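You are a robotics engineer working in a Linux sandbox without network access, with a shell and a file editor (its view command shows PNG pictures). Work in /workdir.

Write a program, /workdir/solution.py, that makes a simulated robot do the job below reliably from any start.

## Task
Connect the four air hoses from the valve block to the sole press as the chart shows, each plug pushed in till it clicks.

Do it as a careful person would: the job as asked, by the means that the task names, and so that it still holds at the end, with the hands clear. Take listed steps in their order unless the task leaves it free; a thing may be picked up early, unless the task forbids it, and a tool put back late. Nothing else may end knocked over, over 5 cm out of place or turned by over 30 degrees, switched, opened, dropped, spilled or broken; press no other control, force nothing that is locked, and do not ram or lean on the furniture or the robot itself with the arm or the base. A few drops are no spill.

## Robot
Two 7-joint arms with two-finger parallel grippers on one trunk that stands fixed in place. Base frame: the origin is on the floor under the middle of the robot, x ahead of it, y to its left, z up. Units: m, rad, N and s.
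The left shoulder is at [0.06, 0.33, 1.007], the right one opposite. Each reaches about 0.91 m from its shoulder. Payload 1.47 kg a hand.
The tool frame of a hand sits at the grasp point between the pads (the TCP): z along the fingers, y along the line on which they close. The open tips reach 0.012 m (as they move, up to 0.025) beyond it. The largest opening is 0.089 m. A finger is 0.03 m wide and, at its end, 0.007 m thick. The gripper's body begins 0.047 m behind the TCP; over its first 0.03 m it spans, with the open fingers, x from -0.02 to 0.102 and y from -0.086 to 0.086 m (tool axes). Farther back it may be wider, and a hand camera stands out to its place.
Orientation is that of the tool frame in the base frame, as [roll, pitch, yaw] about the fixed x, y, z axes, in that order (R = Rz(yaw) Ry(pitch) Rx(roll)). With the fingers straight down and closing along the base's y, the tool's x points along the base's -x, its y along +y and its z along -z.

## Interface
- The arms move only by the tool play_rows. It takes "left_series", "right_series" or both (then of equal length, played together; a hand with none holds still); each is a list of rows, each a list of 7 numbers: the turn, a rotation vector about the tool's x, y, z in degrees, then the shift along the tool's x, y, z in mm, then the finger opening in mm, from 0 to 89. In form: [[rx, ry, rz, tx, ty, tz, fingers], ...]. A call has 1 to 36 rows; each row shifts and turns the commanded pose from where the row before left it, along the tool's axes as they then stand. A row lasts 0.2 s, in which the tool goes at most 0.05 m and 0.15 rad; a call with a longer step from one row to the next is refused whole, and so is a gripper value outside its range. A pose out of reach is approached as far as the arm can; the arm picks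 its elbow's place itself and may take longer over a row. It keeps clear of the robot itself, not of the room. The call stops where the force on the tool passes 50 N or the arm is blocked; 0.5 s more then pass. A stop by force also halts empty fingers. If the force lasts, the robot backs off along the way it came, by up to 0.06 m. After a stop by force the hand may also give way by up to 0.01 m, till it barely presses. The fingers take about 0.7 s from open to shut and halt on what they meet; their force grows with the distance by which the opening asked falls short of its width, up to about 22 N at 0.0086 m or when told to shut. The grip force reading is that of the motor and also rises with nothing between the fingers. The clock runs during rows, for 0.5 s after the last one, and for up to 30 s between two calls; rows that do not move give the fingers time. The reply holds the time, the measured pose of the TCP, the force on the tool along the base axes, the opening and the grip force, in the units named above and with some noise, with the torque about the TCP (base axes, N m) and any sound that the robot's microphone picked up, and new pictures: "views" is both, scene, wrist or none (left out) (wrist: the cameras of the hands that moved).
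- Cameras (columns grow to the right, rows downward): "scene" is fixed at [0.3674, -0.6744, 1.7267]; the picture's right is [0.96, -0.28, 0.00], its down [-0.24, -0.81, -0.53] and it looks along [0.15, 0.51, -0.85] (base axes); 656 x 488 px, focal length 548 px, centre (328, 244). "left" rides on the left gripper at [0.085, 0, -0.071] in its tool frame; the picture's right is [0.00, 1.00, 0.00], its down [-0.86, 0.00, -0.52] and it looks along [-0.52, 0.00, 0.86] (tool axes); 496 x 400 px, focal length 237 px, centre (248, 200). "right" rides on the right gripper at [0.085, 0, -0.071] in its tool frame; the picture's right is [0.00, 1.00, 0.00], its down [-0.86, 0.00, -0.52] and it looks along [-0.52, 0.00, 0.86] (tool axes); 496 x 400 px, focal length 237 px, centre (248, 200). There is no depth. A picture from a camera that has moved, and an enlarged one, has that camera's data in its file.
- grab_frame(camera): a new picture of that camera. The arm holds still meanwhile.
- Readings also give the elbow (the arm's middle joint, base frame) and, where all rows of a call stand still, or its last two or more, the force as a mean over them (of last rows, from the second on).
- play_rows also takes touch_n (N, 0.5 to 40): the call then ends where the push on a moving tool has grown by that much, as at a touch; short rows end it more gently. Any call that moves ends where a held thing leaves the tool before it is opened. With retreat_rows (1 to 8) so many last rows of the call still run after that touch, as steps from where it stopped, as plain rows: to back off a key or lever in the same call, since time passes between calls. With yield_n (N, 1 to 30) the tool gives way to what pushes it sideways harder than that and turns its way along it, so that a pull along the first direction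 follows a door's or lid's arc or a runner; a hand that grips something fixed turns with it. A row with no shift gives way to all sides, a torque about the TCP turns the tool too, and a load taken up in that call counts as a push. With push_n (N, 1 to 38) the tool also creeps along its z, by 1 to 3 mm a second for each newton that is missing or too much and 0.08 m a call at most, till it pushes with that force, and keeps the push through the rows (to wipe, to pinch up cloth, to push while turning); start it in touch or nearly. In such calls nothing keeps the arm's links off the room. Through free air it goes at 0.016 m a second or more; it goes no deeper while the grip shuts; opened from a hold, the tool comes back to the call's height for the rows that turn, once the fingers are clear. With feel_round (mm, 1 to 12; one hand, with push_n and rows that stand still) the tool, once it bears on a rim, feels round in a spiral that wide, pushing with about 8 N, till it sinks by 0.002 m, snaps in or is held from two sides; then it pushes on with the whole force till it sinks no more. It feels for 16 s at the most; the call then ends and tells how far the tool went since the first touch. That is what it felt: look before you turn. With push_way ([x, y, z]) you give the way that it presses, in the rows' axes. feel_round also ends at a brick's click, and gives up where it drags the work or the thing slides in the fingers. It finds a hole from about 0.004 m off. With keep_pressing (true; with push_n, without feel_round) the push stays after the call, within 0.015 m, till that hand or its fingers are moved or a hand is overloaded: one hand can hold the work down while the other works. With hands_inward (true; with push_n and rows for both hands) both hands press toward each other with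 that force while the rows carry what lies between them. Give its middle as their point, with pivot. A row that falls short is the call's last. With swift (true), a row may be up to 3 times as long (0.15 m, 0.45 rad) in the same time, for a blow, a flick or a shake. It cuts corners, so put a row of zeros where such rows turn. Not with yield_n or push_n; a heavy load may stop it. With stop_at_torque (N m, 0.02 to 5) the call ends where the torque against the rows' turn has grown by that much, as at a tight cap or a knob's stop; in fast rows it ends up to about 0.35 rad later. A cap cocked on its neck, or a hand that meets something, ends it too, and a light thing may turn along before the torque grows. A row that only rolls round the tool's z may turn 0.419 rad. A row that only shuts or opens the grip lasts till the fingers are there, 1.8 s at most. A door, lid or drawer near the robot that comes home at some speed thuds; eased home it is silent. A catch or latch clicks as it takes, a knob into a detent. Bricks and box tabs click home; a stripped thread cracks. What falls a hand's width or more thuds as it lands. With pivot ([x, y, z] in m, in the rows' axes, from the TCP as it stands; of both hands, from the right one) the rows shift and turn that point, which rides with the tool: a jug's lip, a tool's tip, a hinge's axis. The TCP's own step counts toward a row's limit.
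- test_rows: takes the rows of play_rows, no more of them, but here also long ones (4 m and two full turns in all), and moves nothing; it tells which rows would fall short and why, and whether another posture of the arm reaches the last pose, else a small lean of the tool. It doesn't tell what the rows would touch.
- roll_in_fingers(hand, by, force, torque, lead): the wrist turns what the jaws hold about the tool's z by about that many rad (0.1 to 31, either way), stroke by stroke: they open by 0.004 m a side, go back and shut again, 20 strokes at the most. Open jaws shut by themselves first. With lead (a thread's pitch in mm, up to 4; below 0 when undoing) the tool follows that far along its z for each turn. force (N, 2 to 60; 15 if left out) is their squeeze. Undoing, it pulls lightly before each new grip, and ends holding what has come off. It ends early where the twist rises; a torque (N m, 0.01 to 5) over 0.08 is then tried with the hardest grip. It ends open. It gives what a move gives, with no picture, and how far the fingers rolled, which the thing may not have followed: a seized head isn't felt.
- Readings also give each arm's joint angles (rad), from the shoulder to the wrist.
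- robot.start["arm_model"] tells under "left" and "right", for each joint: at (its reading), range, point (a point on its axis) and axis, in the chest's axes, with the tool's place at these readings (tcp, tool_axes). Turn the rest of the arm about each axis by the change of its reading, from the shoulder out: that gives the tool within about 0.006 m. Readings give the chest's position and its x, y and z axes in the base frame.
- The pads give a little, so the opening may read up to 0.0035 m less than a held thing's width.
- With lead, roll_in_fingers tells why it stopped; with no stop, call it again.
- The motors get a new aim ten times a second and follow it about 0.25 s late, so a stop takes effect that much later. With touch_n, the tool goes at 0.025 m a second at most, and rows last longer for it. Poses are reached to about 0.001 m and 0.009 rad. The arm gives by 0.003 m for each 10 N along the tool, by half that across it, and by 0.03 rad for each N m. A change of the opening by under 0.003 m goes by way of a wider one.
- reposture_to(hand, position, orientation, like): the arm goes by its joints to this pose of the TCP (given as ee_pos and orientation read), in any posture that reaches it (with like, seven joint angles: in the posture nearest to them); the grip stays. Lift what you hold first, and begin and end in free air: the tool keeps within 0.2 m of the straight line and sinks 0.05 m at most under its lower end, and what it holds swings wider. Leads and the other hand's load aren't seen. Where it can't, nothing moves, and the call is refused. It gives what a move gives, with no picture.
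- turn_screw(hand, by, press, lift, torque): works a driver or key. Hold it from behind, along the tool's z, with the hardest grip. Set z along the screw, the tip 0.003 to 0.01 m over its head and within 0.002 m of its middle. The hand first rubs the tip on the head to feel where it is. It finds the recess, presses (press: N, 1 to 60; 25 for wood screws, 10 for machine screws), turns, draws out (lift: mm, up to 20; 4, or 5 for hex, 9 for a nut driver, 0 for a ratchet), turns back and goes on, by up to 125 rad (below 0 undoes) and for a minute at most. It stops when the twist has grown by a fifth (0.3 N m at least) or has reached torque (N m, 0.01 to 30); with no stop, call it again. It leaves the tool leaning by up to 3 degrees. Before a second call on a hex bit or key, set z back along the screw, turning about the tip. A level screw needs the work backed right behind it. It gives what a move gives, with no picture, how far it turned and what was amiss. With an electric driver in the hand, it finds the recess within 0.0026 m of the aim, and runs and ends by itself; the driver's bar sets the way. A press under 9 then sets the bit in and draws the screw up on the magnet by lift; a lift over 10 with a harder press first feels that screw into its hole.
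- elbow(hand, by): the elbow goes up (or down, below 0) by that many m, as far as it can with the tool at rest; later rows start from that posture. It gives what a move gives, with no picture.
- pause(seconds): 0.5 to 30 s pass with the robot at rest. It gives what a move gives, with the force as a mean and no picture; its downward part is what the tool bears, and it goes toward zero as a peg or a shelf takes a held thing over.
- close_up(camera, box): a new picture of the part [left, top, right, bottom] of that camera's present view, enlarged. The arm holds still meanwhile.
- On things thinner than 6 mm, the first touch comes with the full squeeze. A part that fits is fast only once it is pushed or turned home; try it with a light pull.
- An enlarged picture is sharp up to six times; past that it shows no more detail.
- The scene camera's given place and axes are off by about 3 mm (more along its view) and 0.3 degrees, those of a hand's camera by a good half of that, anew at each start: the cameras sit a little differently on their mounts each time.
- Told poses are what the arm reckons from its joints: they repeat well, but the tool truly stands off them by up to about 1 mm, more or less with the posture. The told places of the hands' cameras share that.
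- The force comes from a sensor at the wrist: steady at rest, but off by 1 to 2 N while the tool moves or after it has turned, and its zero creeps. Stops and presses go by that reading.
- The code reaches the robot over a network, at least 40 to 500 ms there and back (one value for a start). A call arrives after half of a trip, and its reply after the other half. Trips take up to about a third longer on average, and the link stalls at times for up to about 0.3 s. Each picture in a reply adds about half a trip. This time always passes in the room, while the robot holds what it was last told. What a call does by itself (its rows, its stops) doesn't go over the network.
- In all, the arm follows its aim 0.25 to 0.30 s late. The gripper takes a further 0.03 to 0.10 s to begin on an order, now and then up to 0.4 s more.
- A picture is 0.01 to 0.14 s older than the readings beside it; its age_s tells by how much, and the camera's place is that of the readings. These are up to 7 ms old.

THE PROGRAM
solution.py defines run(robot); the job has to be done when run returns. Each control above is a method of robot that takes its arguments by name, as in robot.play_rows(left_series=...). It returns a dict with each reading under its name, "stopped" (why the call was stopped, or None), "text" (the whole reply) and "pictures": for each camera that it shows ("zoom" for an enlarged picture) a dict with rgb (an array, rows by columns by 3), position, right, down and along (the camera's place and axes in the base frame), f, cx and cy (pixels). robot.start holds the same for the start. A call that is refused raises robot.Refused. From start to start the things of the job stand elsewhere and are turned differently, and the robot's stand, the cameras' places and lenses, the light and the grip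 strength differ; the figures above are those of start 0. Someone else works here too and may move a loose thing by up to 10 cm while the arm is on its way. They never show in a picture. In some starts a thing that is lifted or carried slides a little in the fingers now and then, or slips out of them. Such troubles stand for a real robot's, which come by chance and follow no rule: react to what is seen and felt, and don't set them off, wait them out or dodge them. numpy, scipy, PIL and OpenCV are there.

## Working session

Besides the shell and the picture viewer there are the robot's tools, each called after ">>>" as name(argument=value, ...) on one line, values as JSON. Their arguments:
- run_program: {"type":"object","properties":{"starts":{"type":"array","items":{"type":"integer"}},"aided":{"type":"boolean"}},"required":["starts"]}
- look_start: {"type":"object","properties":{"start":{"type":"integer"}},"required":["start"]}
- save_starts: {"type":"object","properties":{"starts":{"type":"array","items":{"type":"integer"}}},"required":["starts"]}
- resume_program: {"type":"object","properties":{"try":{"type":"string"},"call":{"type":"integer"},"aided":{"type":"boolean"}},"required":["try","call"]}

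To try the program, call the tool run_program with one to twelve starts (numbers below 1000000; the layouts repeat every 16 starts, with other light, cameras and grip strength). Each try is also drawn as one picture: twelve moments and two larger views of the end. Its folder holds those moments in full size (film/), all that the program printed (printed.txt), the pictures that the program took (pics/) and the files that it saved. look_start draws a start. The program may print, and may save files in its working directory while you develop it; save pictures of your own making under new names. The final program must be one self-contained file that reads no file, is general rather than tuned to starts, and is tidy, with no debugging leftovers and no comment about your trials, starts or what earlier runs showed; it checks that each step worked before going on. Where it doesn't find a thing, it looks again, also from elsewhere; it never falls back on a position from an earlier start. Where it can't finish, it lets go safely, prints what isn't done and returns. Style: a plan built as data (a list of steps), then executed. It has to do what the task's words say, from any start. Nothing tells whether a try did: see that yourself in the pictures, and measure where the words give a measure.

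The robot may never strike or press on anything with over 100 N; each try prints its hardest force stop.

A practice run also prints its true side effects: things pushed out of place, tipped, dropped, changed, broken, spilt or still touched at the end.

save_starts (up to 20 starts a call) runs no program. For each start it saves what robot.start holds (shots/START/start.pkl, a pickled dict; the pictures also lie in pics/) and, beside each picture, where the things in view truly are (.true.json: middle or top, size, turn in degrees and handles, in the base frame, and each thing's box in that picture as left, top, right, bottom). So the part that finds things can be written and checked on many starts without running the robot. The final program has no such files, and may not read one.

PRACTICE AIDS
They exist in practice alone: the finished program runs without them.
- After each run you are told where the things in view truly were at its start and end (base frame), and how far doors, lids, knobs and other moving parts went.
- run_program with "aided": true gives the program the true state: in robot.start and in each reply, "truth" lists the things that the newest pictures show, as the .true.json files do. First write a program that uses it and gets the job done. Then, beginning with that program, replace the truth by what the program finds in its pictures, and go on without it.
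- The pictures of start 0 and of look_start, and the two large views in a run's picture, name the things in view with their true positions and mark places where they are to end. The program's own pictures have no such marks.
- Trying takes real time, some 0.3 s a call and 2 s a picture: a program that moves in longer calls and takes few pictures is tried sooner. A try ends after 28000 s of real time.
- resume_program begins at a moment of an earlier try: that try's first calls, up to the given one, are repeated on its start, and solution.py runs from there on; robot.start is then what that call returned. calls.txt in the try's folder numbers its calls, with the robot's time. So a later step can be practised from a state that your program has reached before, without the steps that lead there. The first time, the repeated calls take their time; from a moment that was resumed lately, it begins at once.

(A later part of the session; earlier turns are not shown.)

View /workdir/start0/pics/000_scene.png

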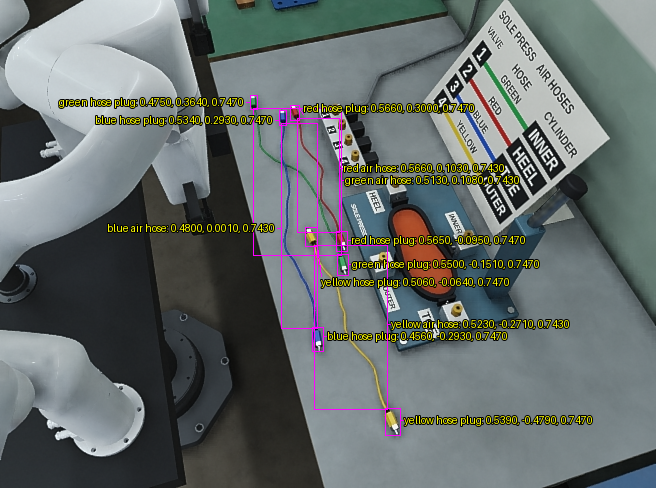

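```bash
cd /workdir; ls runs; ls runs/012_start0 runs/012_start0/film; cut -c1-220 runs/012_start0/printed.txt | head -330
```

```text
002_start0
003_start0
004_start0
005_start0
006_start0
007_start0
008_start0
009_start0
010_start0
012_start0
013_start0
014_start0
runs/012_start0:
calls.txt
film
film.png
log.pkl
pics
printed.txt
solution.py

runs/012_start0/film:
00_0s.png
01_28s.png
02_53s.png
03_74s.png
04_104s.png
05_131s.png
06_158s.png
07_199s.png
08_248s.png
09_308s.png
10_385s.png
11_466s.png
  #2 t=3 mount_offset -> None
  #4 t=6 mount_offset -> [ 0.001  -0.0008 -0.0017]
  #6 t=10 find_fixture -> P([0.652  0.1645 0.7449] z=[0. 0. 1.])
  #9 t=16 find_fixture -> P([ 0.7095 -0.1895  0.7411] z=[0. 0. 1.])
  #12 t=23 survey -> [[1, green, INNER], [2, red, HEEL], [3, blue, TOE], [4, yellow, OUTER]]
  #16 t=28 find_plugs yellow -> [P([ 0.5058 -0.0782  0.75  ] z=[0.035 0.999 0.   ]), P([ 0.5376 -0.4736  0.75  ] z=[ 0.105 -0.995  0.   ])]
  #18 t=28 find_plugs blue -> [P([0.5316 0.2865 0.75  ] z=[0.174 0.985 0.   ]), P([ 0.4529 -0.2978  0.75  ] z=[-0.105 -0.995  0.   ])]
  #20 t=28 find_plugs red -> [P([0.5659 0.2934 0.75  ] z=[-0.035  0.999  0.   ]), P([ 0.5645 -0.0985  0.75  ] z=[ 0.035 -0.999  0.   ])]
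  #22 t=28 find_plugs green -> [P([0.4733 0.3579 0.75  ] z=[0.105 0.995 0.   ]), P([ 0.5488 -0.1542  0.75  ] z=[-0.105 -0.995  0.   ])]
#22 t=28 STEP ('yellow', 'OUTER', '4')
  #24 t=28 find_plugs yellow -> [P([ 0.5061 -0.0648  0.75  ] z=[-0.035  0.999  0.   ]), P([ 0.5377 -0.4734  0.75  ] z=[ 0.105 -0.995  0.   ])]
  #24 t=28 best_routes -> [R(right c1.3 l45 s240), R(right c6.2 l45 s220)]
     supports [0.92]
  #27 t=36 measure_plug yellow -> P([ 0.5383 -0.4743  0.7468] z=[ 0.069 -0.997  0.045])
     supports [0.86]
  #29 t=39 measure_plug yellow -> P([ 0.5379 -0.4742  0.747 ] z=[ 0.079 -0.996  0.045])
   #32 play_rows stopped in row 15 (right hand): the force on the tool changed by as much as was asked; the commanded pose now lies on the row's line, as far along as the tool got  []
   #34 grip right 0 [ 0.5378 -0.4693  0.7689] w 0.0161 21.6 q [ 0.14  0.5  -0.16  2.14 -1.15  0.85  2.45]
     supports [0.57, 0.57, 0.49, 0.52, 0.47, 0.52, 0.52, 0.37, 0.57, 0.14, 0.23, 0.14, 0.26, 0.31, 0.22, 0.3, 0.24, 0.14, 0.15, 0.14, 0.2, 0.08, 0.15, 0.09, 0.14, 0.3, 0.25]
  #35 t=47 measure_held -> P([-0.0136  0.0019  0.0193] z=[0.75  0.003 0.661])
  #35 t=47 take -> [P([-0.0136  0.0019  0.0193] z=[0.75  0.003 0.661]), 0.0051]
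     supports [0.39, 0.4, 0.37, 0.23, 0.17, 0.24, 0.28, 0.22, 0.26, 0.07, 0.1, 0.1, 0.08, 0.15, 0.14, 0.09, 0.15, 0.06, 0.12, 0.18, 0.14, 0.09, 0.19, 0.11, 0.13, 0.12, 0.1]
  #39 t=54 measure_held -> P([-0.0136  0.      0.0193] z=[0.75  0.    0.661])
     socket [ 0.6207 -0.188   0.8118] 0.72
     supports [0.54, 0.59, 0.51, 0.46, 0.38, 0.55, 0.23, 0.24, 0.23, 0.18, 0.13, 0.13, 0.18, 0.2, 0.2, 0.12, 0.16, 0.12, 0.14, 0.06, 0.06, 0.09, 0.09, 0.13, 0.15, 0.17, 0.27]
  #41 t=56 measure_held -> P([-0.0136  0.0005  0.0181] z=[ 0.71  -0.002  0.704])
     socket [ 0.6195 -0.1901  0.8128] 0.61
  #41 t=56 line_up -> [[ 0.6195 -0.1901  0.8128], P([-0.0136  0.0005  0.0181] z=[ 0.71  -0.002  0.704])]
      aim-pose [ 0.7 -0.5  0.1] pos [ 0.608  -0.2093  0.8462] F [0.2 0.1 0. ] w 0.0161 21.9
      aim-pose [ 0.6 -0.5  0.3] pos [ 0.6088 -0.2097  0.8462] F [0.4 0.3 0.5] w 0.0161 21.4
      aim-pose [ 0.6 -0.6  0.3] pos [ 0.6088 -0.2096  0.8462] F [0.32 0.2  0.38] w 0.0161 22.0
      aim-pose [ 0.7 -0.4 -0.8] pos [ 0.6087 -0.2098  0.8423] F [-0.73  0.1   3.02] w 0.0161 21.4
      aim-pose [ 0.1 -0.7 -1.5] pos [ 0.6085 -0.2097  0.8415] F [-0.19  0.01  4.22] w 0.0161 21.7
      aim-pose [-0.4 -0.7 -2.8] pos [ 0.6085 -0.2098  0.8413] F [0.71 0.94 4.7 ] w 0.0161 21.9
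      aim-pose [-0.8 -0.6 -2.9] pos [ 0.6086 -0.2097  0.8399] F [-0.91 -0.23  6.86] w 0.0161 22.0
      aim-pose [-1.4 -0.8 -4.2] pos [ 0.6084 -0.2098  0.8397] F [0.92 0.7  7.36] w 0.0161 21.3
      aim-pose [-1.8 -0.7 -5.5] pos [ 0.6086 -0.2098  0.8395] F [0.37 0.62 8.93] w 0.0161 21.9
      aim-pose [-2.1 -0.6 -6.5] pos [ 0.6085 -0.2098  0.839 ] F [ 0.73  0.46 10.27] w 0.0161 21.9
      aim-pose [-2.  -0.5 -7.3] pos [ 0.6082 -0.2099  0.8383] F [ 0.64  0.17 11.69] w 0.0161 22.2
   #53 play_rows None HEARD snap []
      aim-pose [-2.3 -0.6 -6.2] pos [ 0.6082 -0.2099  0.8357] F [2.   0.46 9.56] w 0.0161 21.7
      aim-pose [-0.7 -0.3 -0.8] pos [ 0.6085 -0.2098  0.8358] F [1.18 0.18 3.68] w 0.0161 22.1
      aim-pose [ 0.1 -0.3  1. ] pos [ 0.6085 -0.2097  0.8359] F [2.94 0.42 0.43] w 0.0161 21.6
      aim-pose [ 0.8 -0.3  1.1] pos [ 0.6086 -0.2097  0.8359] F [0.93 0.16 1.11] w 0.0161 22.0
  #56 t=75 push -> [True, 0.0014]
   #57 grip right 0.024 [ 0.6086 -0.2097  0.8359] w 0.0236 0.1 q [-0.17  0.36  0.25  2.14  1.3   0.58  1.02]
#59 t=82 STEP ('yellow', '4', 'OUTER')
  #60 t=82 find_plugs yellow -> [P([ 0.504  -0.0061  0.75  ] z=[-0.978  0.208  0.   ])]
  #60 t=82 best_routes -> [R(right c2.3 l53 s160)]
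     supports [0.94]
  #63 t=88 measure_plug yellow -> P([ 0.5011 -0.007   0.747 ] z=[-0.988  0.139  0.059])
     supports [0.84]
  #65 t=90 measure_plug yellow -> P([ 0.502  -0.0069  0.7463] z=[-0.988  0.149  0.036])
   #68 play_rows stopped in row 15 (right hand): the force on the tool changed by as much as was asked; the commanded pose now lies on the row's line, as far along as the tool got  []
   #70 grip right 0 [ 0.5031 -0.0068  0.7702] w 0.0161 21.8 q [ 0.4   0.99  0.11  1.16  0.29  1.56 -2.59]
     supports [0.35, 0.47, 0.46, 0.32, 0.31, 0.15, 0.28, 0.4, 0.49, 0.17, 0.16, 0.19, 0.32, 0.33, 0.28, 0.12, 0.11, 0.1, 0.14, 0.08, 0.09, 0.26, 0.15, 0.2, 0.22, 0.38, 0.52]
  #71 t=98 measure_held -> P([-0.0134  0.0003  0.0186] z=[ 0.817 -0.008  0.577])
  #71 t=98 take -> [P([-0.0134  0.0003  0.0186] z=[ 0.817 -0.008  0.577]), 0.0060]
     supports [0.45, 0.45, 0.33, 0.28, 0.28, 0.27, 0.22, 0.19, 0.23, 0.15, 0.18, 0.23, 0.17, 0.13, 0.15, 0.16, 0.13, 0.22, 0.16, 0.14, 0.1, 0.24, 0.17, 0.14, 0.28, 0.2, 0.23]
  #75 t=105 measure_held -> P([-0.0143 -0.0002  0.0183] z=[ 0.785 -0.008  0.62 ])
     socket [0.6534 0.0899 0.7968] 0.9
     supports [0.53, 0.57, 0.38, 0.57, 0.28, 0.35, 0.53, 0.3, 0.32, 0.06, 0.1, 0.06, 0.08, 0.12, 0.09, 0.1, 0.17, 0.06, 0.14, 0.1, 0.07, 0.17, 0.14, 0.08, 0.47, 0.25, 0.23]
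  #77 t=107 measure_held -> P([-0.0146 -0.0003  0.0193] z=[ 0.79  -0.007  0.614])
     socket [0.6525 0.0904 0.8012] 0.72
  #77 t=107 line_up -> [[0.6525 0.0904 0.8012], P([-0.0146 -0.0003  0.0193] z=[ 0.79  -0.007  0.614])]
      aim-pose [ 0.3  1.  -1.4] pos [0.6296 0.0981 0.8335] F [ 0.1  0.  -0.5] w 0.0161 21.9
      aim-pose [ 0.4  0.4 -0.8] pos [0.6299 0.0996 0.8314] F [ 0.  -0.2 -0.9] w 0.0161 21.8
      aim-pose [-0.   0.7 -0.7] pos [0.6303 0.0988 0.832 ] F [ 0.   0.  -0.7] w 0.0161 21.9
      aim-pose [-0.1  0.7 -0.8] pos [0.6304 0.0988 0.8321] F [ 0.14 -0.06 -0.74] w 0.0161 22.3
      aim-pose [-0.   0.9 -1.2] pos [0.6303 0.0986 0.8275] F [ 0.09 -0.01 -0.61] w 0.0161 22.1
      aim-pose [ 0.1  1.1 -0.7] pos [0.6302 0.0984 0.8255] F [ 0.17 -0.04 -0.62] w 0.0161 21.6
      aim-pose [-0.1  0.1 -1. ] pos [0.6304 0.0994 0.8243] F [ 0.3  -0.01 -0.69] w 0.0161 22.3
      aim-pose [-0.7  0.3 -1.9] pos [0.631  0.0992 0.8237] F [ 0.34 -0.33  0.03] w 0.0161 21.9
      aim-pose [-0.6  0.6 -2.5] pos [0.631  0.0988 0.8228] F [ 0.68 -0.91  2.31] w 0.0161 22.1
      aim-pose [-0.5  0.1 -3.3] pos [0.6308 0.0988 0.8221] F [ 0.38 -0.3   3.26] w 0.0161 21.8
      aim-pose [-0.6 -0.1 -4.4] pos [0.6307 0.0987 0.8217] F [ 1.35 -0.3   4.44] w 0.0161 21.3
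      aim-pose [-0.7 -0.5 -5.1] pos [0.6309 0.0987 0.8209] F [-0.68 -0.81  5.77] w 0.0161 22.2
      aim-pose [-1.3 -0.8 -6.5] pos [0.6308 0.0985 0.8208] F [1.74 0.54 5.84] w 0.0161 22.0
      aim-pose [-0.7 -0.7 -7.1] pos [0.6305 0.0984 0.8199] F [0.86 0.05 7.92] w 0.0161 22.4
      aim-pose [-0.8 -0.9 -8.1] pos [0.6305 0.0984 0.8194] F [ 0.13 -0.44  9.57] w 0.0161 21.7
      aim-pose [-1.1 -1.4 -9.7] pos [0.6305 0.0985 0.8195] F [-0.54 -0.85 10.87] w 0.0161 21.7
      aim-pose [ -1.6  -1.7 -10.8] pos [0.6304 0.0983 0.8191] F [-0.15  0.   11.89] w 0.0161 22.0
   #95 play_rows None HEARD snap []
      aim-pose [-2.5 -1.7 -9.2] pos [0.6309 0.0981 0.816 ] F [ 1.94  0.94 10.1 ] w 0.0161 22.2
      aim-pose [-0.8 -0.5 -2.8] pos [0.6311 0.0982 0.8161] F [3.01 0.93 2.77] w 0.0161 21.6
      aim-pose [ 0.4  0.1 -0.9] pos [0.6313 0.0983 0.8163] F [-1.22 -0.36  1.12] w 0.0161 22.3
      aim-pose [0.2 0.2 0.2] pos [0.6313 0.0982 0.8163] F [ 0.43  0.91 -2.32] w 0.0161 21.7
      aim-pose [-0.   0.4 -0.7] pos [0.6314 0.0982 0.8163] F [ 0.    0.49 -3.49] w 0.0161 22.1
  #99 t=135 push -> [True, -0.0041]
   #100 grip right 0.024 [0.6313 0.0982 0.8162] w 0.0239 0.0 q [ 1.18  0.94 -0.5   1.43 -0.79  0.69 -1.26]
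#102 t=142 STEP ('blue', '3', 'TOE')
  #104 t=142 find_plugs blue -> [P([0.5316 0.2864 0.75  ] z=[0.174 0.985 0.   ]), P([ 0.4563 -0.2851  0.75  ] z=[-0.174 -0.985  0.   ])]
  #104 t=142 best_routes -> [R(left c1.1 l45 s120)]
     supports [0.94]
  #107 t=149 measure_plug blue -> P([0.532  0.2863 0.7564] z=[0.189 0.982 0.011])
     supports [0.89]
  #109 t=151 measure_plug blue -> P([0.5324 0.2868 0.7533] z=[0.184 0.983 0.016])
   #114 grip left 0 [0.5312 0.282  0.7716] w 0.0161 21.8 q [ 0.38  0.52  0.03  2.06 -0.96  1.05  2.5 ]
     supports [0.87]
  #115 t=160 measure_held -> P([-0.0101 -0.0004  0.0167] z=[0.7   0.008 0.714])
  #115 t=160 take -> [P([-0.0101 -0.0004  0.0167] z=[0.7   0.008 0.714]), 0.0092]
     supports [0.91]
  #119 t=167 measure_held -> P([-0.0126 -0.0005  0.0177] z=[0.732 0.008 0.681])
     socket [0.6512 0.1432 0.7992] 0.9
     supports [0.77, 0.79, 0.78, 0.78, 0.54, 0.75, 0.77, 0.58, 0.56, 0.78, 0.09, 0.08, 0.54, 0.26, 0.52, 0.11, 0.1, 0.1, 0.15, 0.12, 0.09, 0.17, 0.16, 0.21, 0.16, 0.57, 0.23]
  #121 t=168 measure_held -> P([-0.0125 -0.0003  0.0174] z=[0.725 0.004 0.688])
     socket [0.6524 0.1415 0.7982] 0.49
  #121 t=168 line_up -> [[0.6524 0.1415 0.7982], P([-0.0125 -0.0003  0.0174] z=[0.725 0.004 0.688])]
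      aim-pose [ 0.1 -1.   2. ] pos [0.6418 0.161  0.8296] F [-0.6  0.9  0.3] w 0.0161 22.3
      aim-pose [-0.2 -1.6  2.1] pos [0.6423 0.1606 0.8315] F [-0.6  1.1  0.2] w 0.0161 22.2
      aim-pose [-0.2 -0.8  1.4] pos [0.6419 0.1592 0.8322] F [-0.9  0.7  0. ] w 0.0161 21.9
      aim-pose [-0.2 -1.   1.4] pos [0.6419 0.1594 0.8322] F [-0.79  0.75  0.23] w 0.0161 21.6
      aim-pose [-0.3 -1.7  0.5] pos [0.642  0.1601 0.8281] F [-0.39  1.39  1.97] w 0.0161 21.6
      aim-pose [-0.4 -1.3 -0.3] pos [0.6419 0.16   0.8274] F [1.26 0.45 3.37] w 0.0161 22.4
      aim-pose [-0.1 -1.5 -0.9] pos [0.6419 0.1602 0.8265] F [-0.98  1.5   5.44] w 0.0161 21.4
      aim-pose [-0.7 -1.1 -1.6] pos [0.6421 0.1602 0.8257] F [-0.08  0.08  6.35] w 0.0161 22.0
      aim-pose [-0.8 -1.2 -2.8] pos [0.642  0.1602 0.8254] F [-0.72  0.87  7.35] w 0.0161 21.6
      aim-pose [-1.1 -1.1 -3.5] pos [0.642  0.1602 0.8246] F [-1.52  1.19  9.12] w 0.0161 22.7
      aim-pose [-1.7 -0.9 -4.7] pos [0.6419 0.1603 0.8243] F [-0.24  0.06  9.89] w 0.0161 22.2
      aim-pose [-1.8 -0.8 -5.3] pos [0.6418 0.1601 0.8234] F [-1.36  1.18 12.1 ] w 0.0161 21.9
      aim-pose [-2.2 -0.9 -5. ] pos [0.6416 0.1604 0.8216] F [ 0.4   0.5  11.54] w 0.0161 22.0
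   #135 play_rows None HEARD snap []
      aim-pose [-2.1 -0.7 -4.8] pos [0.6416 0.1603 0.8199] F [1.72 0.12 9.48] w 0.0161 22.1
      aim-pose [-0.2 -1.4  0.6] pos [0.6419 0.1603 0.8201] F [-0.26  1.12  3.44] w 0.0161 22.2
      aim-pose [ 0.4 -1.3  2.3] pos [0.6419 0.1602 0.8203] F [ 0.62  0.89 -0.77] w 0.0161 21.5
      aim-pose [ 0.6 -1.3  1.7] pos [0.642  0.1603 0.8203] F [-2.99  1.48 -0.17] w 0.0161 21.7
      aim-pose [-0.1 -1.1  1.6] pos [0.642  0.1603 0.8202] F [-1.7  -0.31 -0.33] w 0.0161 22.1
  #139 t=192 push -> [True, 0.0003]
   #140 grip left 0.024 [0.642  0.1615 0.82  ] w 0.0236 0.0 q [-0.31  0.55  0.53  2.    1.2   0.4   1.1 ]
#142 t=199 STEP ('blue', 'TOE', '3')
  #143 t=199 find_plugs blue -> [P([ 0.4554 -0.2838  0.75  ] z=[-0.105 -0.995  0.   ])]
  #143 t=199 best_routes -> [R(right c1.0 l45 s210)]
     supports [0.96]
  #146 t=206 measure_plug blue -> P([ 0.4549 -0.2868  0.7517] z=[-0.047 -0.999 -0.001])
     supports [0.97]
  #148 t=208 measure_plug blue -> P([ 0.4548 -0.2874  0.7485] z=[-0.046 -0.999  0.011])
   #151 play_rows stopped in row 15 (right hand): the force on the tool changed by as much as was asked; the commanded pose now lies on the row's line, as far along as the tool got  []
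   #153 grip right 0 [ 0.4552 -0.2833  0.7692] w 0.0161 21.6 q [ 0.43  0.44  0.03  2.19 -0.78  1.12  2.65]
     supports [0.92]
  #154 t=216 measure_held -> P([-0.0124  0.0004  0.0177] z=[ 0.709 -0.003  0.705])
  #154 t=216 take -> [P([-0.0124  0.0004  0.0177] z=[ 0.709 -0.003  0.705]), 0.0068]
     supports [0.8, 0.8, 0.71, 0.79, 0.8, 0.67, 0.79, 0.75, 0.62, 0.08, 0.08, 0.19, 0.55, 0.63, 0.27, 0.09, 0.07, 0.07, 0.14, 0.09, 0.08, 0.11, 0.07, 0.11, 0.32, 0.71, 0.78]
  #158 t=224 measure_held -> P([-0.0132 -0.0003  0.0177] z=[0.71  0.005 0.704])
     socket [ 0.7147 -0.3325  0.8119] 0.67
     supports [0.83]
  #160 t=225 measure_held -> P([-0.0129 -0.0001  0.0175] z=[0.708 0.003 0.706])
     socket [ 0.7175 -0.3313  0.8105] 0.33
  #160 t=225 line_up -> [[ 0.7147 -0.3325  0.8119], P([-0.0129 -0.0001  0.0175] z=[0.708 0.003 0.706])]
      aim-pose [ 0.  -0.1  0.1] pos [ 0.696  -0.3431  0.8456] F [0.3 0.  0.7] w 0.0161 21.4
      aim-pose [ 0.  -0.2  0.1] pos [ 0.696  -0.343   0.8456] F [0.04 0.18 0.39] w 0.0161 22.0
      aim-pose [ 0.1 -0.1 -2.2] pos [ 0.6959 -0.3431  0.8429] F [-1.99  0.24  5.08] w 0.0161 21.9
      aim-pose [-0.5  0.5 -3. ] pos [ 0.6954 -0.3437  0.8422] F [-1.6  -0.22  5.56] w 0.0161 22.2
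      aim-pose [-1.2  0.4 -3.3] pos [ 0.6952 -0.3437  0.841 ] F [1.16 0.06 4.94] w 0.0161 21.9
      aim-pose [-1.1  0.6 -4.1] pos [ 0.695  -0.344   0.8403] F [1.3  0.16 5.66] w 0.0161 21.3
      aim-pose [-1.   0.6 -4.9] pos [ 0.695  -0.344   0.8396] F [-0.27 -0.43  7.57] w 0.0161 22.1
      aim-pose [-1.4  0.5 -5.9] pos [ 0.6949 -0.3441  0.8391] F [-0.63  0.21  8.96] w 0.0161 22.0
      aim-pose [-2.1  0.5 -7.2] pos [ 0.6949 -0.344   0.8389] F [-0.9   0.22  9.57] w 0.0161 22.1
      aim-pose [-2.7  0.4 -8. ] pos [ 0.6948 -0.3439  0.8382] F [-0.12  0.1  11.05] w 0.0161 21.5
      aim-pose [-3.1  0.4 -9.1] pos [ 0.6948 -0.3439  0.8378] F [-0.89  0.02 12.5 ] w 0.0161 21.7
   #172 play_rows None HEARD snap []
      aim-pose [-3.9  0.4 -7.8] pos [ 0.6948 -0.344   0.835 ] F [ 2.48 -0.29  9.74] w 0.0161 22.0
      aim-pose [-1.8  0.2 -2.3] pos [ 0.695  -0.344   0.8351] F [2.51 0.23 3.89] w 0.0161 21.9
      aim-pose [-0.6  0.2 -0.3] pos [ 0.6951 -0.344   0.8352] F [2.46 0.01 2.3 ] w 0.0161 22.2
      aim-pose [0.3 0.2 0.7] pos [ 0.6952 -0.344   0.8353] F [ 0.17 -1.39  1.67] w 0.0161 22.3
      aim-pose [ 0.4 -0.3  1.5] pos [ 0.6953 -0.344   0.8353] F [ 0.87 -1.2  -1.35] w 0.0161 22.0
  #176 t=246 push -> [True, 0.0013]
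   #177 grip right 0.024 [ 0.6955 -0.3439  0.8367] w 0.0236 0.0 q [-0.28  0.51  0.25  1.94  1.45  0.31  1.18]
#179 t=254 STEP ('red', '2', 'HEEL')
  #181 t=254 find_plugs red -> [P([0.5658 0.2928 0.75  ] z=[0.035 0.999 0.   ]), P([ 0.5654 -0.0859  0.75  ] z=[-0.035 -0.999  0.   ])]
  #181 t=254 best_routes -> [R(left c1.0 l45 s120)]
     supports [0.96]
  #184 t=260 measure_plug red -> P([0.5661 0.2931 0.7562] z=[ 0.008  1.    -0.001])
     supports [0.94]
  #186 t=262 measure_plug red -> P([0.5661 0.2939 0.7537] z=[0.006 1.    0.01 ])
   #191 grip left 0 [0.5664 0.2898 0.7712] w 0.0161 21.4 q [ 0.45  0.65 -0.1   1.84 -0.76  1.13  2.42]
     supports [0.92]
  #192 t=271 measure_held -> P([-0.0103 -0.0001  0.0156] z=[ 0.711 -0.002  0.703])
  #192 t=271 take -> [P([-0.0103 -0.0001  0.0156] z=[ 0.711 -0.002  0.703]), 0.0099]
     supports [0.85]
  #196 t=278 measure_held -> P([-0.0134  0.0001  0.0168] z=[ 0.739 -0.003  0.674])
     socket [0.6516 0.1934 0.7994] 0.89
     supports [0.89]
  #198 t=279 measure_held -> P([-0.0133 -0.0003  0.0166] z=[ 0.735 -0.006  0.677])
     socket [0.6523 0.1922 0.7986] 0.43
  #198 t=279 line_up -> [[0.6523 0.1922 0.7986], P([-0.0133 -0.0003  0.0166] z=[ 0.735 -0.006  0.677])]
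      aim-pose [ 0.4 -1.3  0.7] pos [0.6416 0.2121 0.8299] F [-1.   0.8 -0.1] w 0.0161 21.7
      aim-pose [ 0.2 -1.7  0.5] pos [0.6423 0.2111 0.8307] F [-0.9  0.7  0.1] w 0.0161 21.7
      aim-pose [ 0.2 -1.7  0.5] pos [0.6423 0.2111 0.8307] F [-1.07  0.69  0.08] w 0.0161 22.1
      aim-pose [ 0.5 -1.6 -0.7] pos [0.642  0.211  0.8269] F [-2.2   0.64  1.98] w 0.0161 21.5
      aim-pose [ 0.1 -1.5 -1.5] pos [0.6416 0.211  0.8262] F [ 0.14 -0.09  2.96] w 0.0161 21.7
      aim-pose [ 0.1 -1.8 -1.7] pos [0.6416 0.2111 0.8249] F [-1.68  0.45  4.47] w 0.0161 21.9
      aim-pose [-0.4 -1.8 -3. ] pos [0.6415 0.2111 0.8247] F [-0.49  0.11  5.12] w 0.0161 21.6
      aim-pose [-0.7 -1.9 -3.5] pos [0.6416 0.2111 0.8237] F [-1.62  0.46  7.98] w 0.0161 21.8
      aim-pose [-1.2 -1.8 -4.7] pos [0.6415 0.211  0.8234] F [-0.22  0.62  8.04] w 0.0161 21.6
      aim-pose [-1.2 -1.8 -5.6] pos [0.6414 0.211  0.8228] F [-0.82  0.85 10.33] w 0.0161 22.3
      aim-pose [-1.5 -1.6 -6.9] pos [0.6414 0.211  0.8226] F [-1.38  0.94 11.13] w 0.0161 21.8
   #210 play_rows None HEARD snap []
      aim-pose [-2.1 -1.6 -5.4] pos [0.6415 0.2111 0.8196] F [ 1.23 -0.59  9.02] w 0.0161 22.2
      aim-pose [-0.3 -2.  -0.2] pos [0.6418 0.2109 0.8198] F [0.38 0.   1.73] w 0.0161 22.4
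      aim-pose [ 0.4 -2.3  0.8] pos [0.6418 0.2109 0.8198] F [-0.31  0.4   0.74] w 0.0161 22.5
  #212 t=297 push -> [True, 0.0010]
   #213 grip left 0.024 [0.6418 0.2109 0.8198] w 0.0239 0.2 q [-0.26  0.5   0.34  2.02  1.28  0.56  0.98]
#215 t=304 STEP ('red', 'HEEL', '2')
  #216 t=304 find_plugs red -> [P([ 0.5737 -0.0827  0.75  ] z=[-0.438 -0.899  0.   ])]
  #216 t=304 best_routes -> [R(left c5.0 l53 s200)]
     supports [0.97]
  #219 t=311 measure_plug red -> P([ 0.5697 -0.0887  0.7607] z=[-0.386 -0.91  -0.15 ])
     supports [0.95]
  #221 t=313 measure_plug red -> P([ 0.5692 -0.0901  0.7571] z=[-0.391 -0.91  -0.138])
   #226 grip left 0 [ 0.568  -0.0936  0.7757] w 0.0161 21.6 q [ 0.47  0.85  0.12  1.42  0.55  0.87 -1.79]
     supports [0.86]
  #227 t=322 measure_held -> P([-0.0122  0.0004  0.0148] z=[ 0.807 -0.004  0.591])
  #227 t=322 take -> [P([-0.0122  0.0004  0.0148] z=[ 0.807 -0.004  0.591]), 0.0097]
     supports [0.67, 0.69, 0.67, 0.68, 0.68, 0.52, 0.67, 0.5, 0.54, 0.68, 0.37, 0.21, 0.27, 0.67, 0.51, 0.41, 0.24, 0.22, 0.15, 0.1, 0.14, 0.26, 0.24, 0.25, 0.32, 0.45, 0.51]
  #231 t=329 measure_held -> P([-0.0145  0.0002  0.0162] z=[ 0.825 -0.002  0.564])
     socket [ 0.7079 -0.018   0.8126] 0.89
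     supports [0.72, 0.73, 0.73, 0.73, 0.58, 0.34, 0.72, 0.73, 0.53, 0.27, 0.59, 0.2, 0.25, 0.47, 0.43, 0.09, 0.1, 0.09, 0.18, 0.07, 0.25, 0.25, 0.32, 0.36, 0.3, 0.33, 0.55]
  #233 t=330 measure_held -> P([-0.0141  0.0003  0.0158] z=[ 0.818 -0.004  0.575])
     socket [ 0.7071 -0.0183  0.8129] 0.6
  #233 t=330 line_up -> [[ 0.7071 -0.0183  0.8129], P([-0.0141  0.0003  0.0158] z=[ 0.818 -0.004  0.575])]
      aim-pose [ 0.2  0.1 -0.5] pos [ 0.6871 -0.0259  0.8414] F [2.3 0.3 0.7] w 0.0161 21.9
      aim-pose [ 0.4  0.1 -0.2] pos [ 0.6871 -0.0257  0.8406] F [2.5 0.4 0.6] w 0.0161 22.0
      aim-pose [ 0.4  0.1 -0.3] pos [ 0.6871 -0.0257  0.8407] F [2.43 0.3  0.63] w 0.0161 22.1
      aim-pose [ 0.7  0.3 -3. ] pos [ 0.6868 -0.0259  0.8384] F [0.91 1.4  4.39] w 0.0161 22.0
      aim-pose [-0.1  0.8 -4.4] pos [ 0.6868 -0.0259  0.8383] F [2.23 1.15 5.21] w 0.0161 22.3
      aim-pose [-0.5  1.2 -5.8] pos [ 0.6867 -0.0258  0.8382] F [1.43 0.77 6.7 ] w 0.0161 22.0
      aim-pose [ 0.2  0.8 -2.4] pos [ 0.6866 -0.0257  0.8384] F [ 3.09 -0.18  3.42] w 0.0161 22.0
      aim-pose [ 0.9  0.3 -0.8] pos [ 0.6865 -0.0256  0.8385] F [ 2.37 -0.2   2.46] w 0.0161 21.8
      aim-pose [ 0.   0.1 -0.3] pos [ 0.6876 -0.0257  0.8391] F [2.59 0.46 0.75] w 0.0161 21.8
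  #242 t=342 push -> [False, 0.0093]
   #243 grip left 0.024 [ 0.6876 -0.0257  0.8391] w 0.0236 0.0 q [ 1.09  0.89 -0.58  1.51 -0.87  0.55 -1.3 ]
   #245 reposture_to None HEARD pop, thud, thud, thud, thud []
red to HEEL: the red plug didn't click into HEEL
#245 t=349 STEP ('red', 'HEEL', '2')
  #247 t=349 find_plugs red -> [P([ 0.7341 -0.3079  0.75  ] z=[1. 0. 0.])]
  #247 t=349 best_routes -> []
red to HEEL: no hand can take the red plug as it lies
#247 t=349 STEP ('green', '1', 'INNER')
  #249 t=349 find_plugs green -> [P([0.4719 0.3596 0.75  ] z=[0.105 0.995 0.   ]), P([ 0.5511 -0.1422  0.75  ] z=[-0.035 -0.999  0.   ])]
  #249 t=349 best_routes -> [R(left c1.1 l45 s140)]
     supports [0.93]
  #252 t=356 measure_plug green -> P([0.4728 0.3589 0.7563] z=[0.114 0.993 0.031])
     supports [0.94]
  #254 t=359 measure_plug green -> P([0.4728 0.3594 0.7532] z=[0.12  0.993 0.004])
   #259 grip left 0 [0.4723 0.3553 0.7716] w 0.0161 21.4 q [ 0.41  0.35 -0.15  2.35 -1.01  0.9   2.56]
     supports [0.87]
  #260 t=367 measure_held -> P([-0.0102 -0.0001  0.0162] z=[ 0.718 -0.009  0.696])
  #260 t=367 take -> [P([-0.0102 -0.0001  0.0162] z=[ 0.718 -0.009  0.696]), 0.0095]
     supports [0.83]
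  #264 t=374 measure_held -> P([-0.014  -0.      0.0179] z=[ 0.736 -0.001  0.677])
     socket [0.6515 0.2413 0.7984] 0.93
     supports [0.83]
  #266 t=376 measure_held -> P([-0.0132  0.0001  0.017 ] z=[ 0.731 -0.001  0.682])
     socket [0.6517 0.2412 0.7982] 0.62
  #266 t=376 line_up -> [[0.6517 0.2412 0.7982], P([-0.0132  0.0001  0.017 ] z=[ 0.731 -0.001  0.682])]
      aim-pose [-0.1 -0.3 -0. ] pos [0.6353 0.2552 0.8307] F [-0.4  0.9  0.3] w 0.0161 22.1
      aim-pose [-0.  -0.2 -0. ] pos [0.6352 0.2551 0.8307] F [-0.46  0.76  0.31] w 0.0161 22.0
      aim-pose [ 0.2 -0.1 -1.4] pos [0.635  0.255  0.8271] F [-1.21  1.01  2.76] w 0.0161 22.4
      aim-pose [-0.3  0.1 -2. ] pos [0.6348 0.255  0.8262] F [0.68 0.48 3.55] w 0.0161 22.2
      aim-pose [-0.2  0.  -3. ] pos [0.6347 0.255  0.8257] F [0.2  0.58 4.95] w 0.0161 21.9
      aim-pose [-0.3 -0.4 -3.6] pos [0.6347 0.2554 0.8248] F [-0.35  0.54  5.99] w 0.0161 22.2
      aim-pose [-0.8 -0.3 -4.6] pos [0.6348 0.2553 0.8243] F [-1.31  0.82  7.98] w 0.0161 21.4
      aim-pose [-1.3 -0.1 -5.7] pos [0.6346 0.2552 0.8239] F [-0.19  1.28  8.88] w 0.0161 22.2
      aim-pose [-1.5 -0.1 -6.6] pos [0.6345 0.2554 0.8233] F [-0.95  0.52 10.38] w 0.0161 21.6
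      aim-pose [-2.  -0.1 -7.6] pos [0.6345 0.2554 0.8228] F [-1.43  1.46 11.85] w 0.0161 22.3
      aim-pose [-2.7  0.4 -6.7] pos [0.6344 0.2552 0.8204] F [ 0.26  0.28 11.19] w 0.0161 22.1
   #278 play_rows None HEARD snap []
      aim-pose [-2.8  0.  -7. ] pos [0.6344 0.2554 0.8192] F [1.54 0.96 9.53] w 0.0161 22.2
      aim-pose [-1.   0.  -1.7] pos [0.6346 0.2553 0.8194] F [1.78 0.44 3.2 ] w 0.0161 22.3
      aim-pose [ 0.1 -0.1 -0.1] pos [0.6347 0.2553 0.8195] F [0.98 0.59 1.81] w 0.0161 22.2
      aim-pose [ 0.7 -0.2  0.7] pos [0.6347 0.2553 0.8196] F [ 0.66  0.74 -1.01] w 0.0161 22.2
      aim-pose [ 0.9 -0.2 -0. ] pos [0.6347 0.2553 0.8196] F [-0.87  1.16 -0.19] w 0.0161 22.1
  #282 t=397 push -> [True, 0.0005]
   #283 grip left 0.024 [0.635  0.2552 0.8197] w 0.0239 0.0 q [-0.04  0.4   0.12  2.12  1.74  0.42  0.89]
#285 t=404 STEP ('green', 'INNER', '1')
  #286 t=404 find_plugs green -> [P([ 0.5516 -0.1559  0.75  ] z=[-0.105 -0.995  0.   ])]
  #286 t=404 best_routes -> [R(right c3.4 l45 s200)]
     supports [0.94]
  #289 t=411 measure_plug green -> P([ 0.551  -0.1598  0.7493] z=[-0.092 -0.995  0.029])
     supports [0.92]
  #291 t=413 measure_plug green -> P([ 0.5505 -0.1601  0.7483] z=[-0.09  -0.996  0.02 ])
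   #295 play_rows stopped in row 15 (right hand): the force on the tool changed by as much as was asked; the commanded pose now lies on the row's line, as far along as the tool got  []
   #297 grip right 0 [ 0.5515 -0.1571  0.7694] w 0.0161 22.0 q [ 0.67  0.84 -0.1   1.49 -0.53  1.4   2.49]
     supports [0.9]
  #298 t=422 measure_held -> P([-0.0135  0.0005  0.017 ] z=[0.711 0.006 0.703])
  #298 t=422 take -> [P([-0.0135  0.0005  0.017 ] z=[0.711 0.006 0.703]), 0.0067]
     supports [0.41, 0.4, 0.39, 0.31, 0.33, 0.4, 0.32, 0.33, 0.41, 0.34, 0.14, 0.36, 0.35, 0.33, 0.4, 0.12, 0.1, 0.09, 0.14, 0.08, 0.1, 0.1, 0.08, 0.11, 0.19, 0.25, 0.38]
  #302 t=430 measure_held -> P([-0.0135  0.      0.017 ] z=[0.711 0.    0.703])
     socket [ 0.8    -0.19    0.8126] 0.94
     supports [0.67, 0.67, 0.58, 0.67, 0.62, 0.63, 0.7, 0.57, 0.59, 0.1, 0.06, 0.1, 0.39, 0.55, 0.55, 0.12, 0.08, 0.09, 0.14, 0.1, 0.1, 0.23, 0.15, 0.18, 0.38, 0.67, 0.67]
  #304 t=431 measure_held -> P([-0.0141 -0.      0.0172] z=[0.726 0.01  0.688])
     socket [ 0.7997 -0.1902  0.8127] 0.54
  #304 t=431 line_up -> [[ 0.7997 -0.1902  0.8127], P([-0.0141 -0.      0.0172] z=[0.726 0.01  0.688])]
      aim-pose [ 1.3 -0.   1.1] pos [ 0.7777 -0.1979  0.8437] F [0.2 0.5 0.5] w 0.0161 21.5
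      aim-pose [ 0.5 -0.   0.7] pos [ 0.7797 -0.1979  0.8452] F [0.  0.2 0.5] w 0.0161 21.4
      aim-pose [-0.1 -0.1  0.5] pos [ 0.7796 -0.1978  0.845 ] F [-0.1  0.6  0.1] w 0.0161 21.6
      aim-pose [-0.1 -0.1  0.5] pos [ 0.7796 -0.1978  0.845 ] F [-0.04  0.58  0.29] w 0.0161 22.2
      aim-pose [ 1.   0.1 -0.7] pos [ 0.7785 -0.198   0.8412] F [-1.29  0.46  2.31] w 0.0161 22.1
      aim-pose [ 0.2 -0.  -1.7] pos [ 0.7784 -0.198   0.8407] F [-0.72  0.27  3.4 ] w 0.0161 21.8
      aim-pose [-0.1 -0.2 -2.7] pos [ 0.7781 -0.198   0.8402] F [1.51 0.97 3.97] w 0.0161 21.9
      aim-pose [ 0.1 -0.3 -2.9] pos [ 0.7781 -0.1979  0.8389] F [-0.5   0.9   4.96] w 0.0161 21.7
      aim-pose [-0.4 -0.2 -3.9] pos [ 0.778  -0.1979  0.8384] F [0.07 0.81 6.11] w 0.0161 21.9
      aim-pose [-1.   0.1 -5.2] pos [ 0.7782 -0.1982  0.8382] F [-0.47  0.51  7.29] w 0.0161 21.8
      aim-pose [-1.3 -0.  -6.5] pos [ 0.778  -0.1982  0.838 ] F [0.77 0.56 8.07] w 0.0161 21.5
      aim-pose [-1.5 -0.1 -7.5] pos [ 0.7781 -0.1982  0.8375] F [0.27 0.55 9.02] w 0.0161 22.2
      aim-pose [-1.8 -0.2 -8.6] pos [ 0.7781 -0.1982  0.8371] F [-0.76  0.34 10.2 ] w 0.0161 22.1
      aim-pose [ -2.   -0.3 -10. ] pos [ 0.7777 -0.1982  0.837 ] F [-0.34  0.79 10.91] w 0.0161 22.1
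      aim-pose [ -2.7  -0.4 -10.9] pos [ 0.7779 -0.1981  0.8364] F [ 0.54  0.57 12.1 ] w 0.0161 22.4
   #320 play_rows None HEARD snap []
      aim-pose [-2.6 -0.4 -8.6] pos [ 0.7776 -0.1982  0.8326] F [2.86 1.17 9.94] w 0.0161 21.7
      aim-pose [-0.5  0.1 -3. ] pos [ 0.7779 -0.1982  0.8328] F [0.9  0.92 5.32] w 0.0161 21.5
      aim-pose [ 0.4  0.2 -0.2] pos [ 0.778  -0.1981  0.833 ] F [-0.26  0.37  3.13] w 0.0161 22.1
      aim-pose [0.5 0.  1.5] pos [ 0.7783 -0.1979  0.833 ] F [ 0.97  0.42 -0.75] w 0.0161 22.1
  #323 t=456 push -> [True, -0.0002]
   #324 grip right 0.024 [ 0.7787 -0.1983  0.8339] w 0.0236 0.0 q [-0.07  0.79  0.4   1.7   0.71 -0.15  2.13]
Not done: red to HEEL
calls 326 clock 465.6 real 404
```

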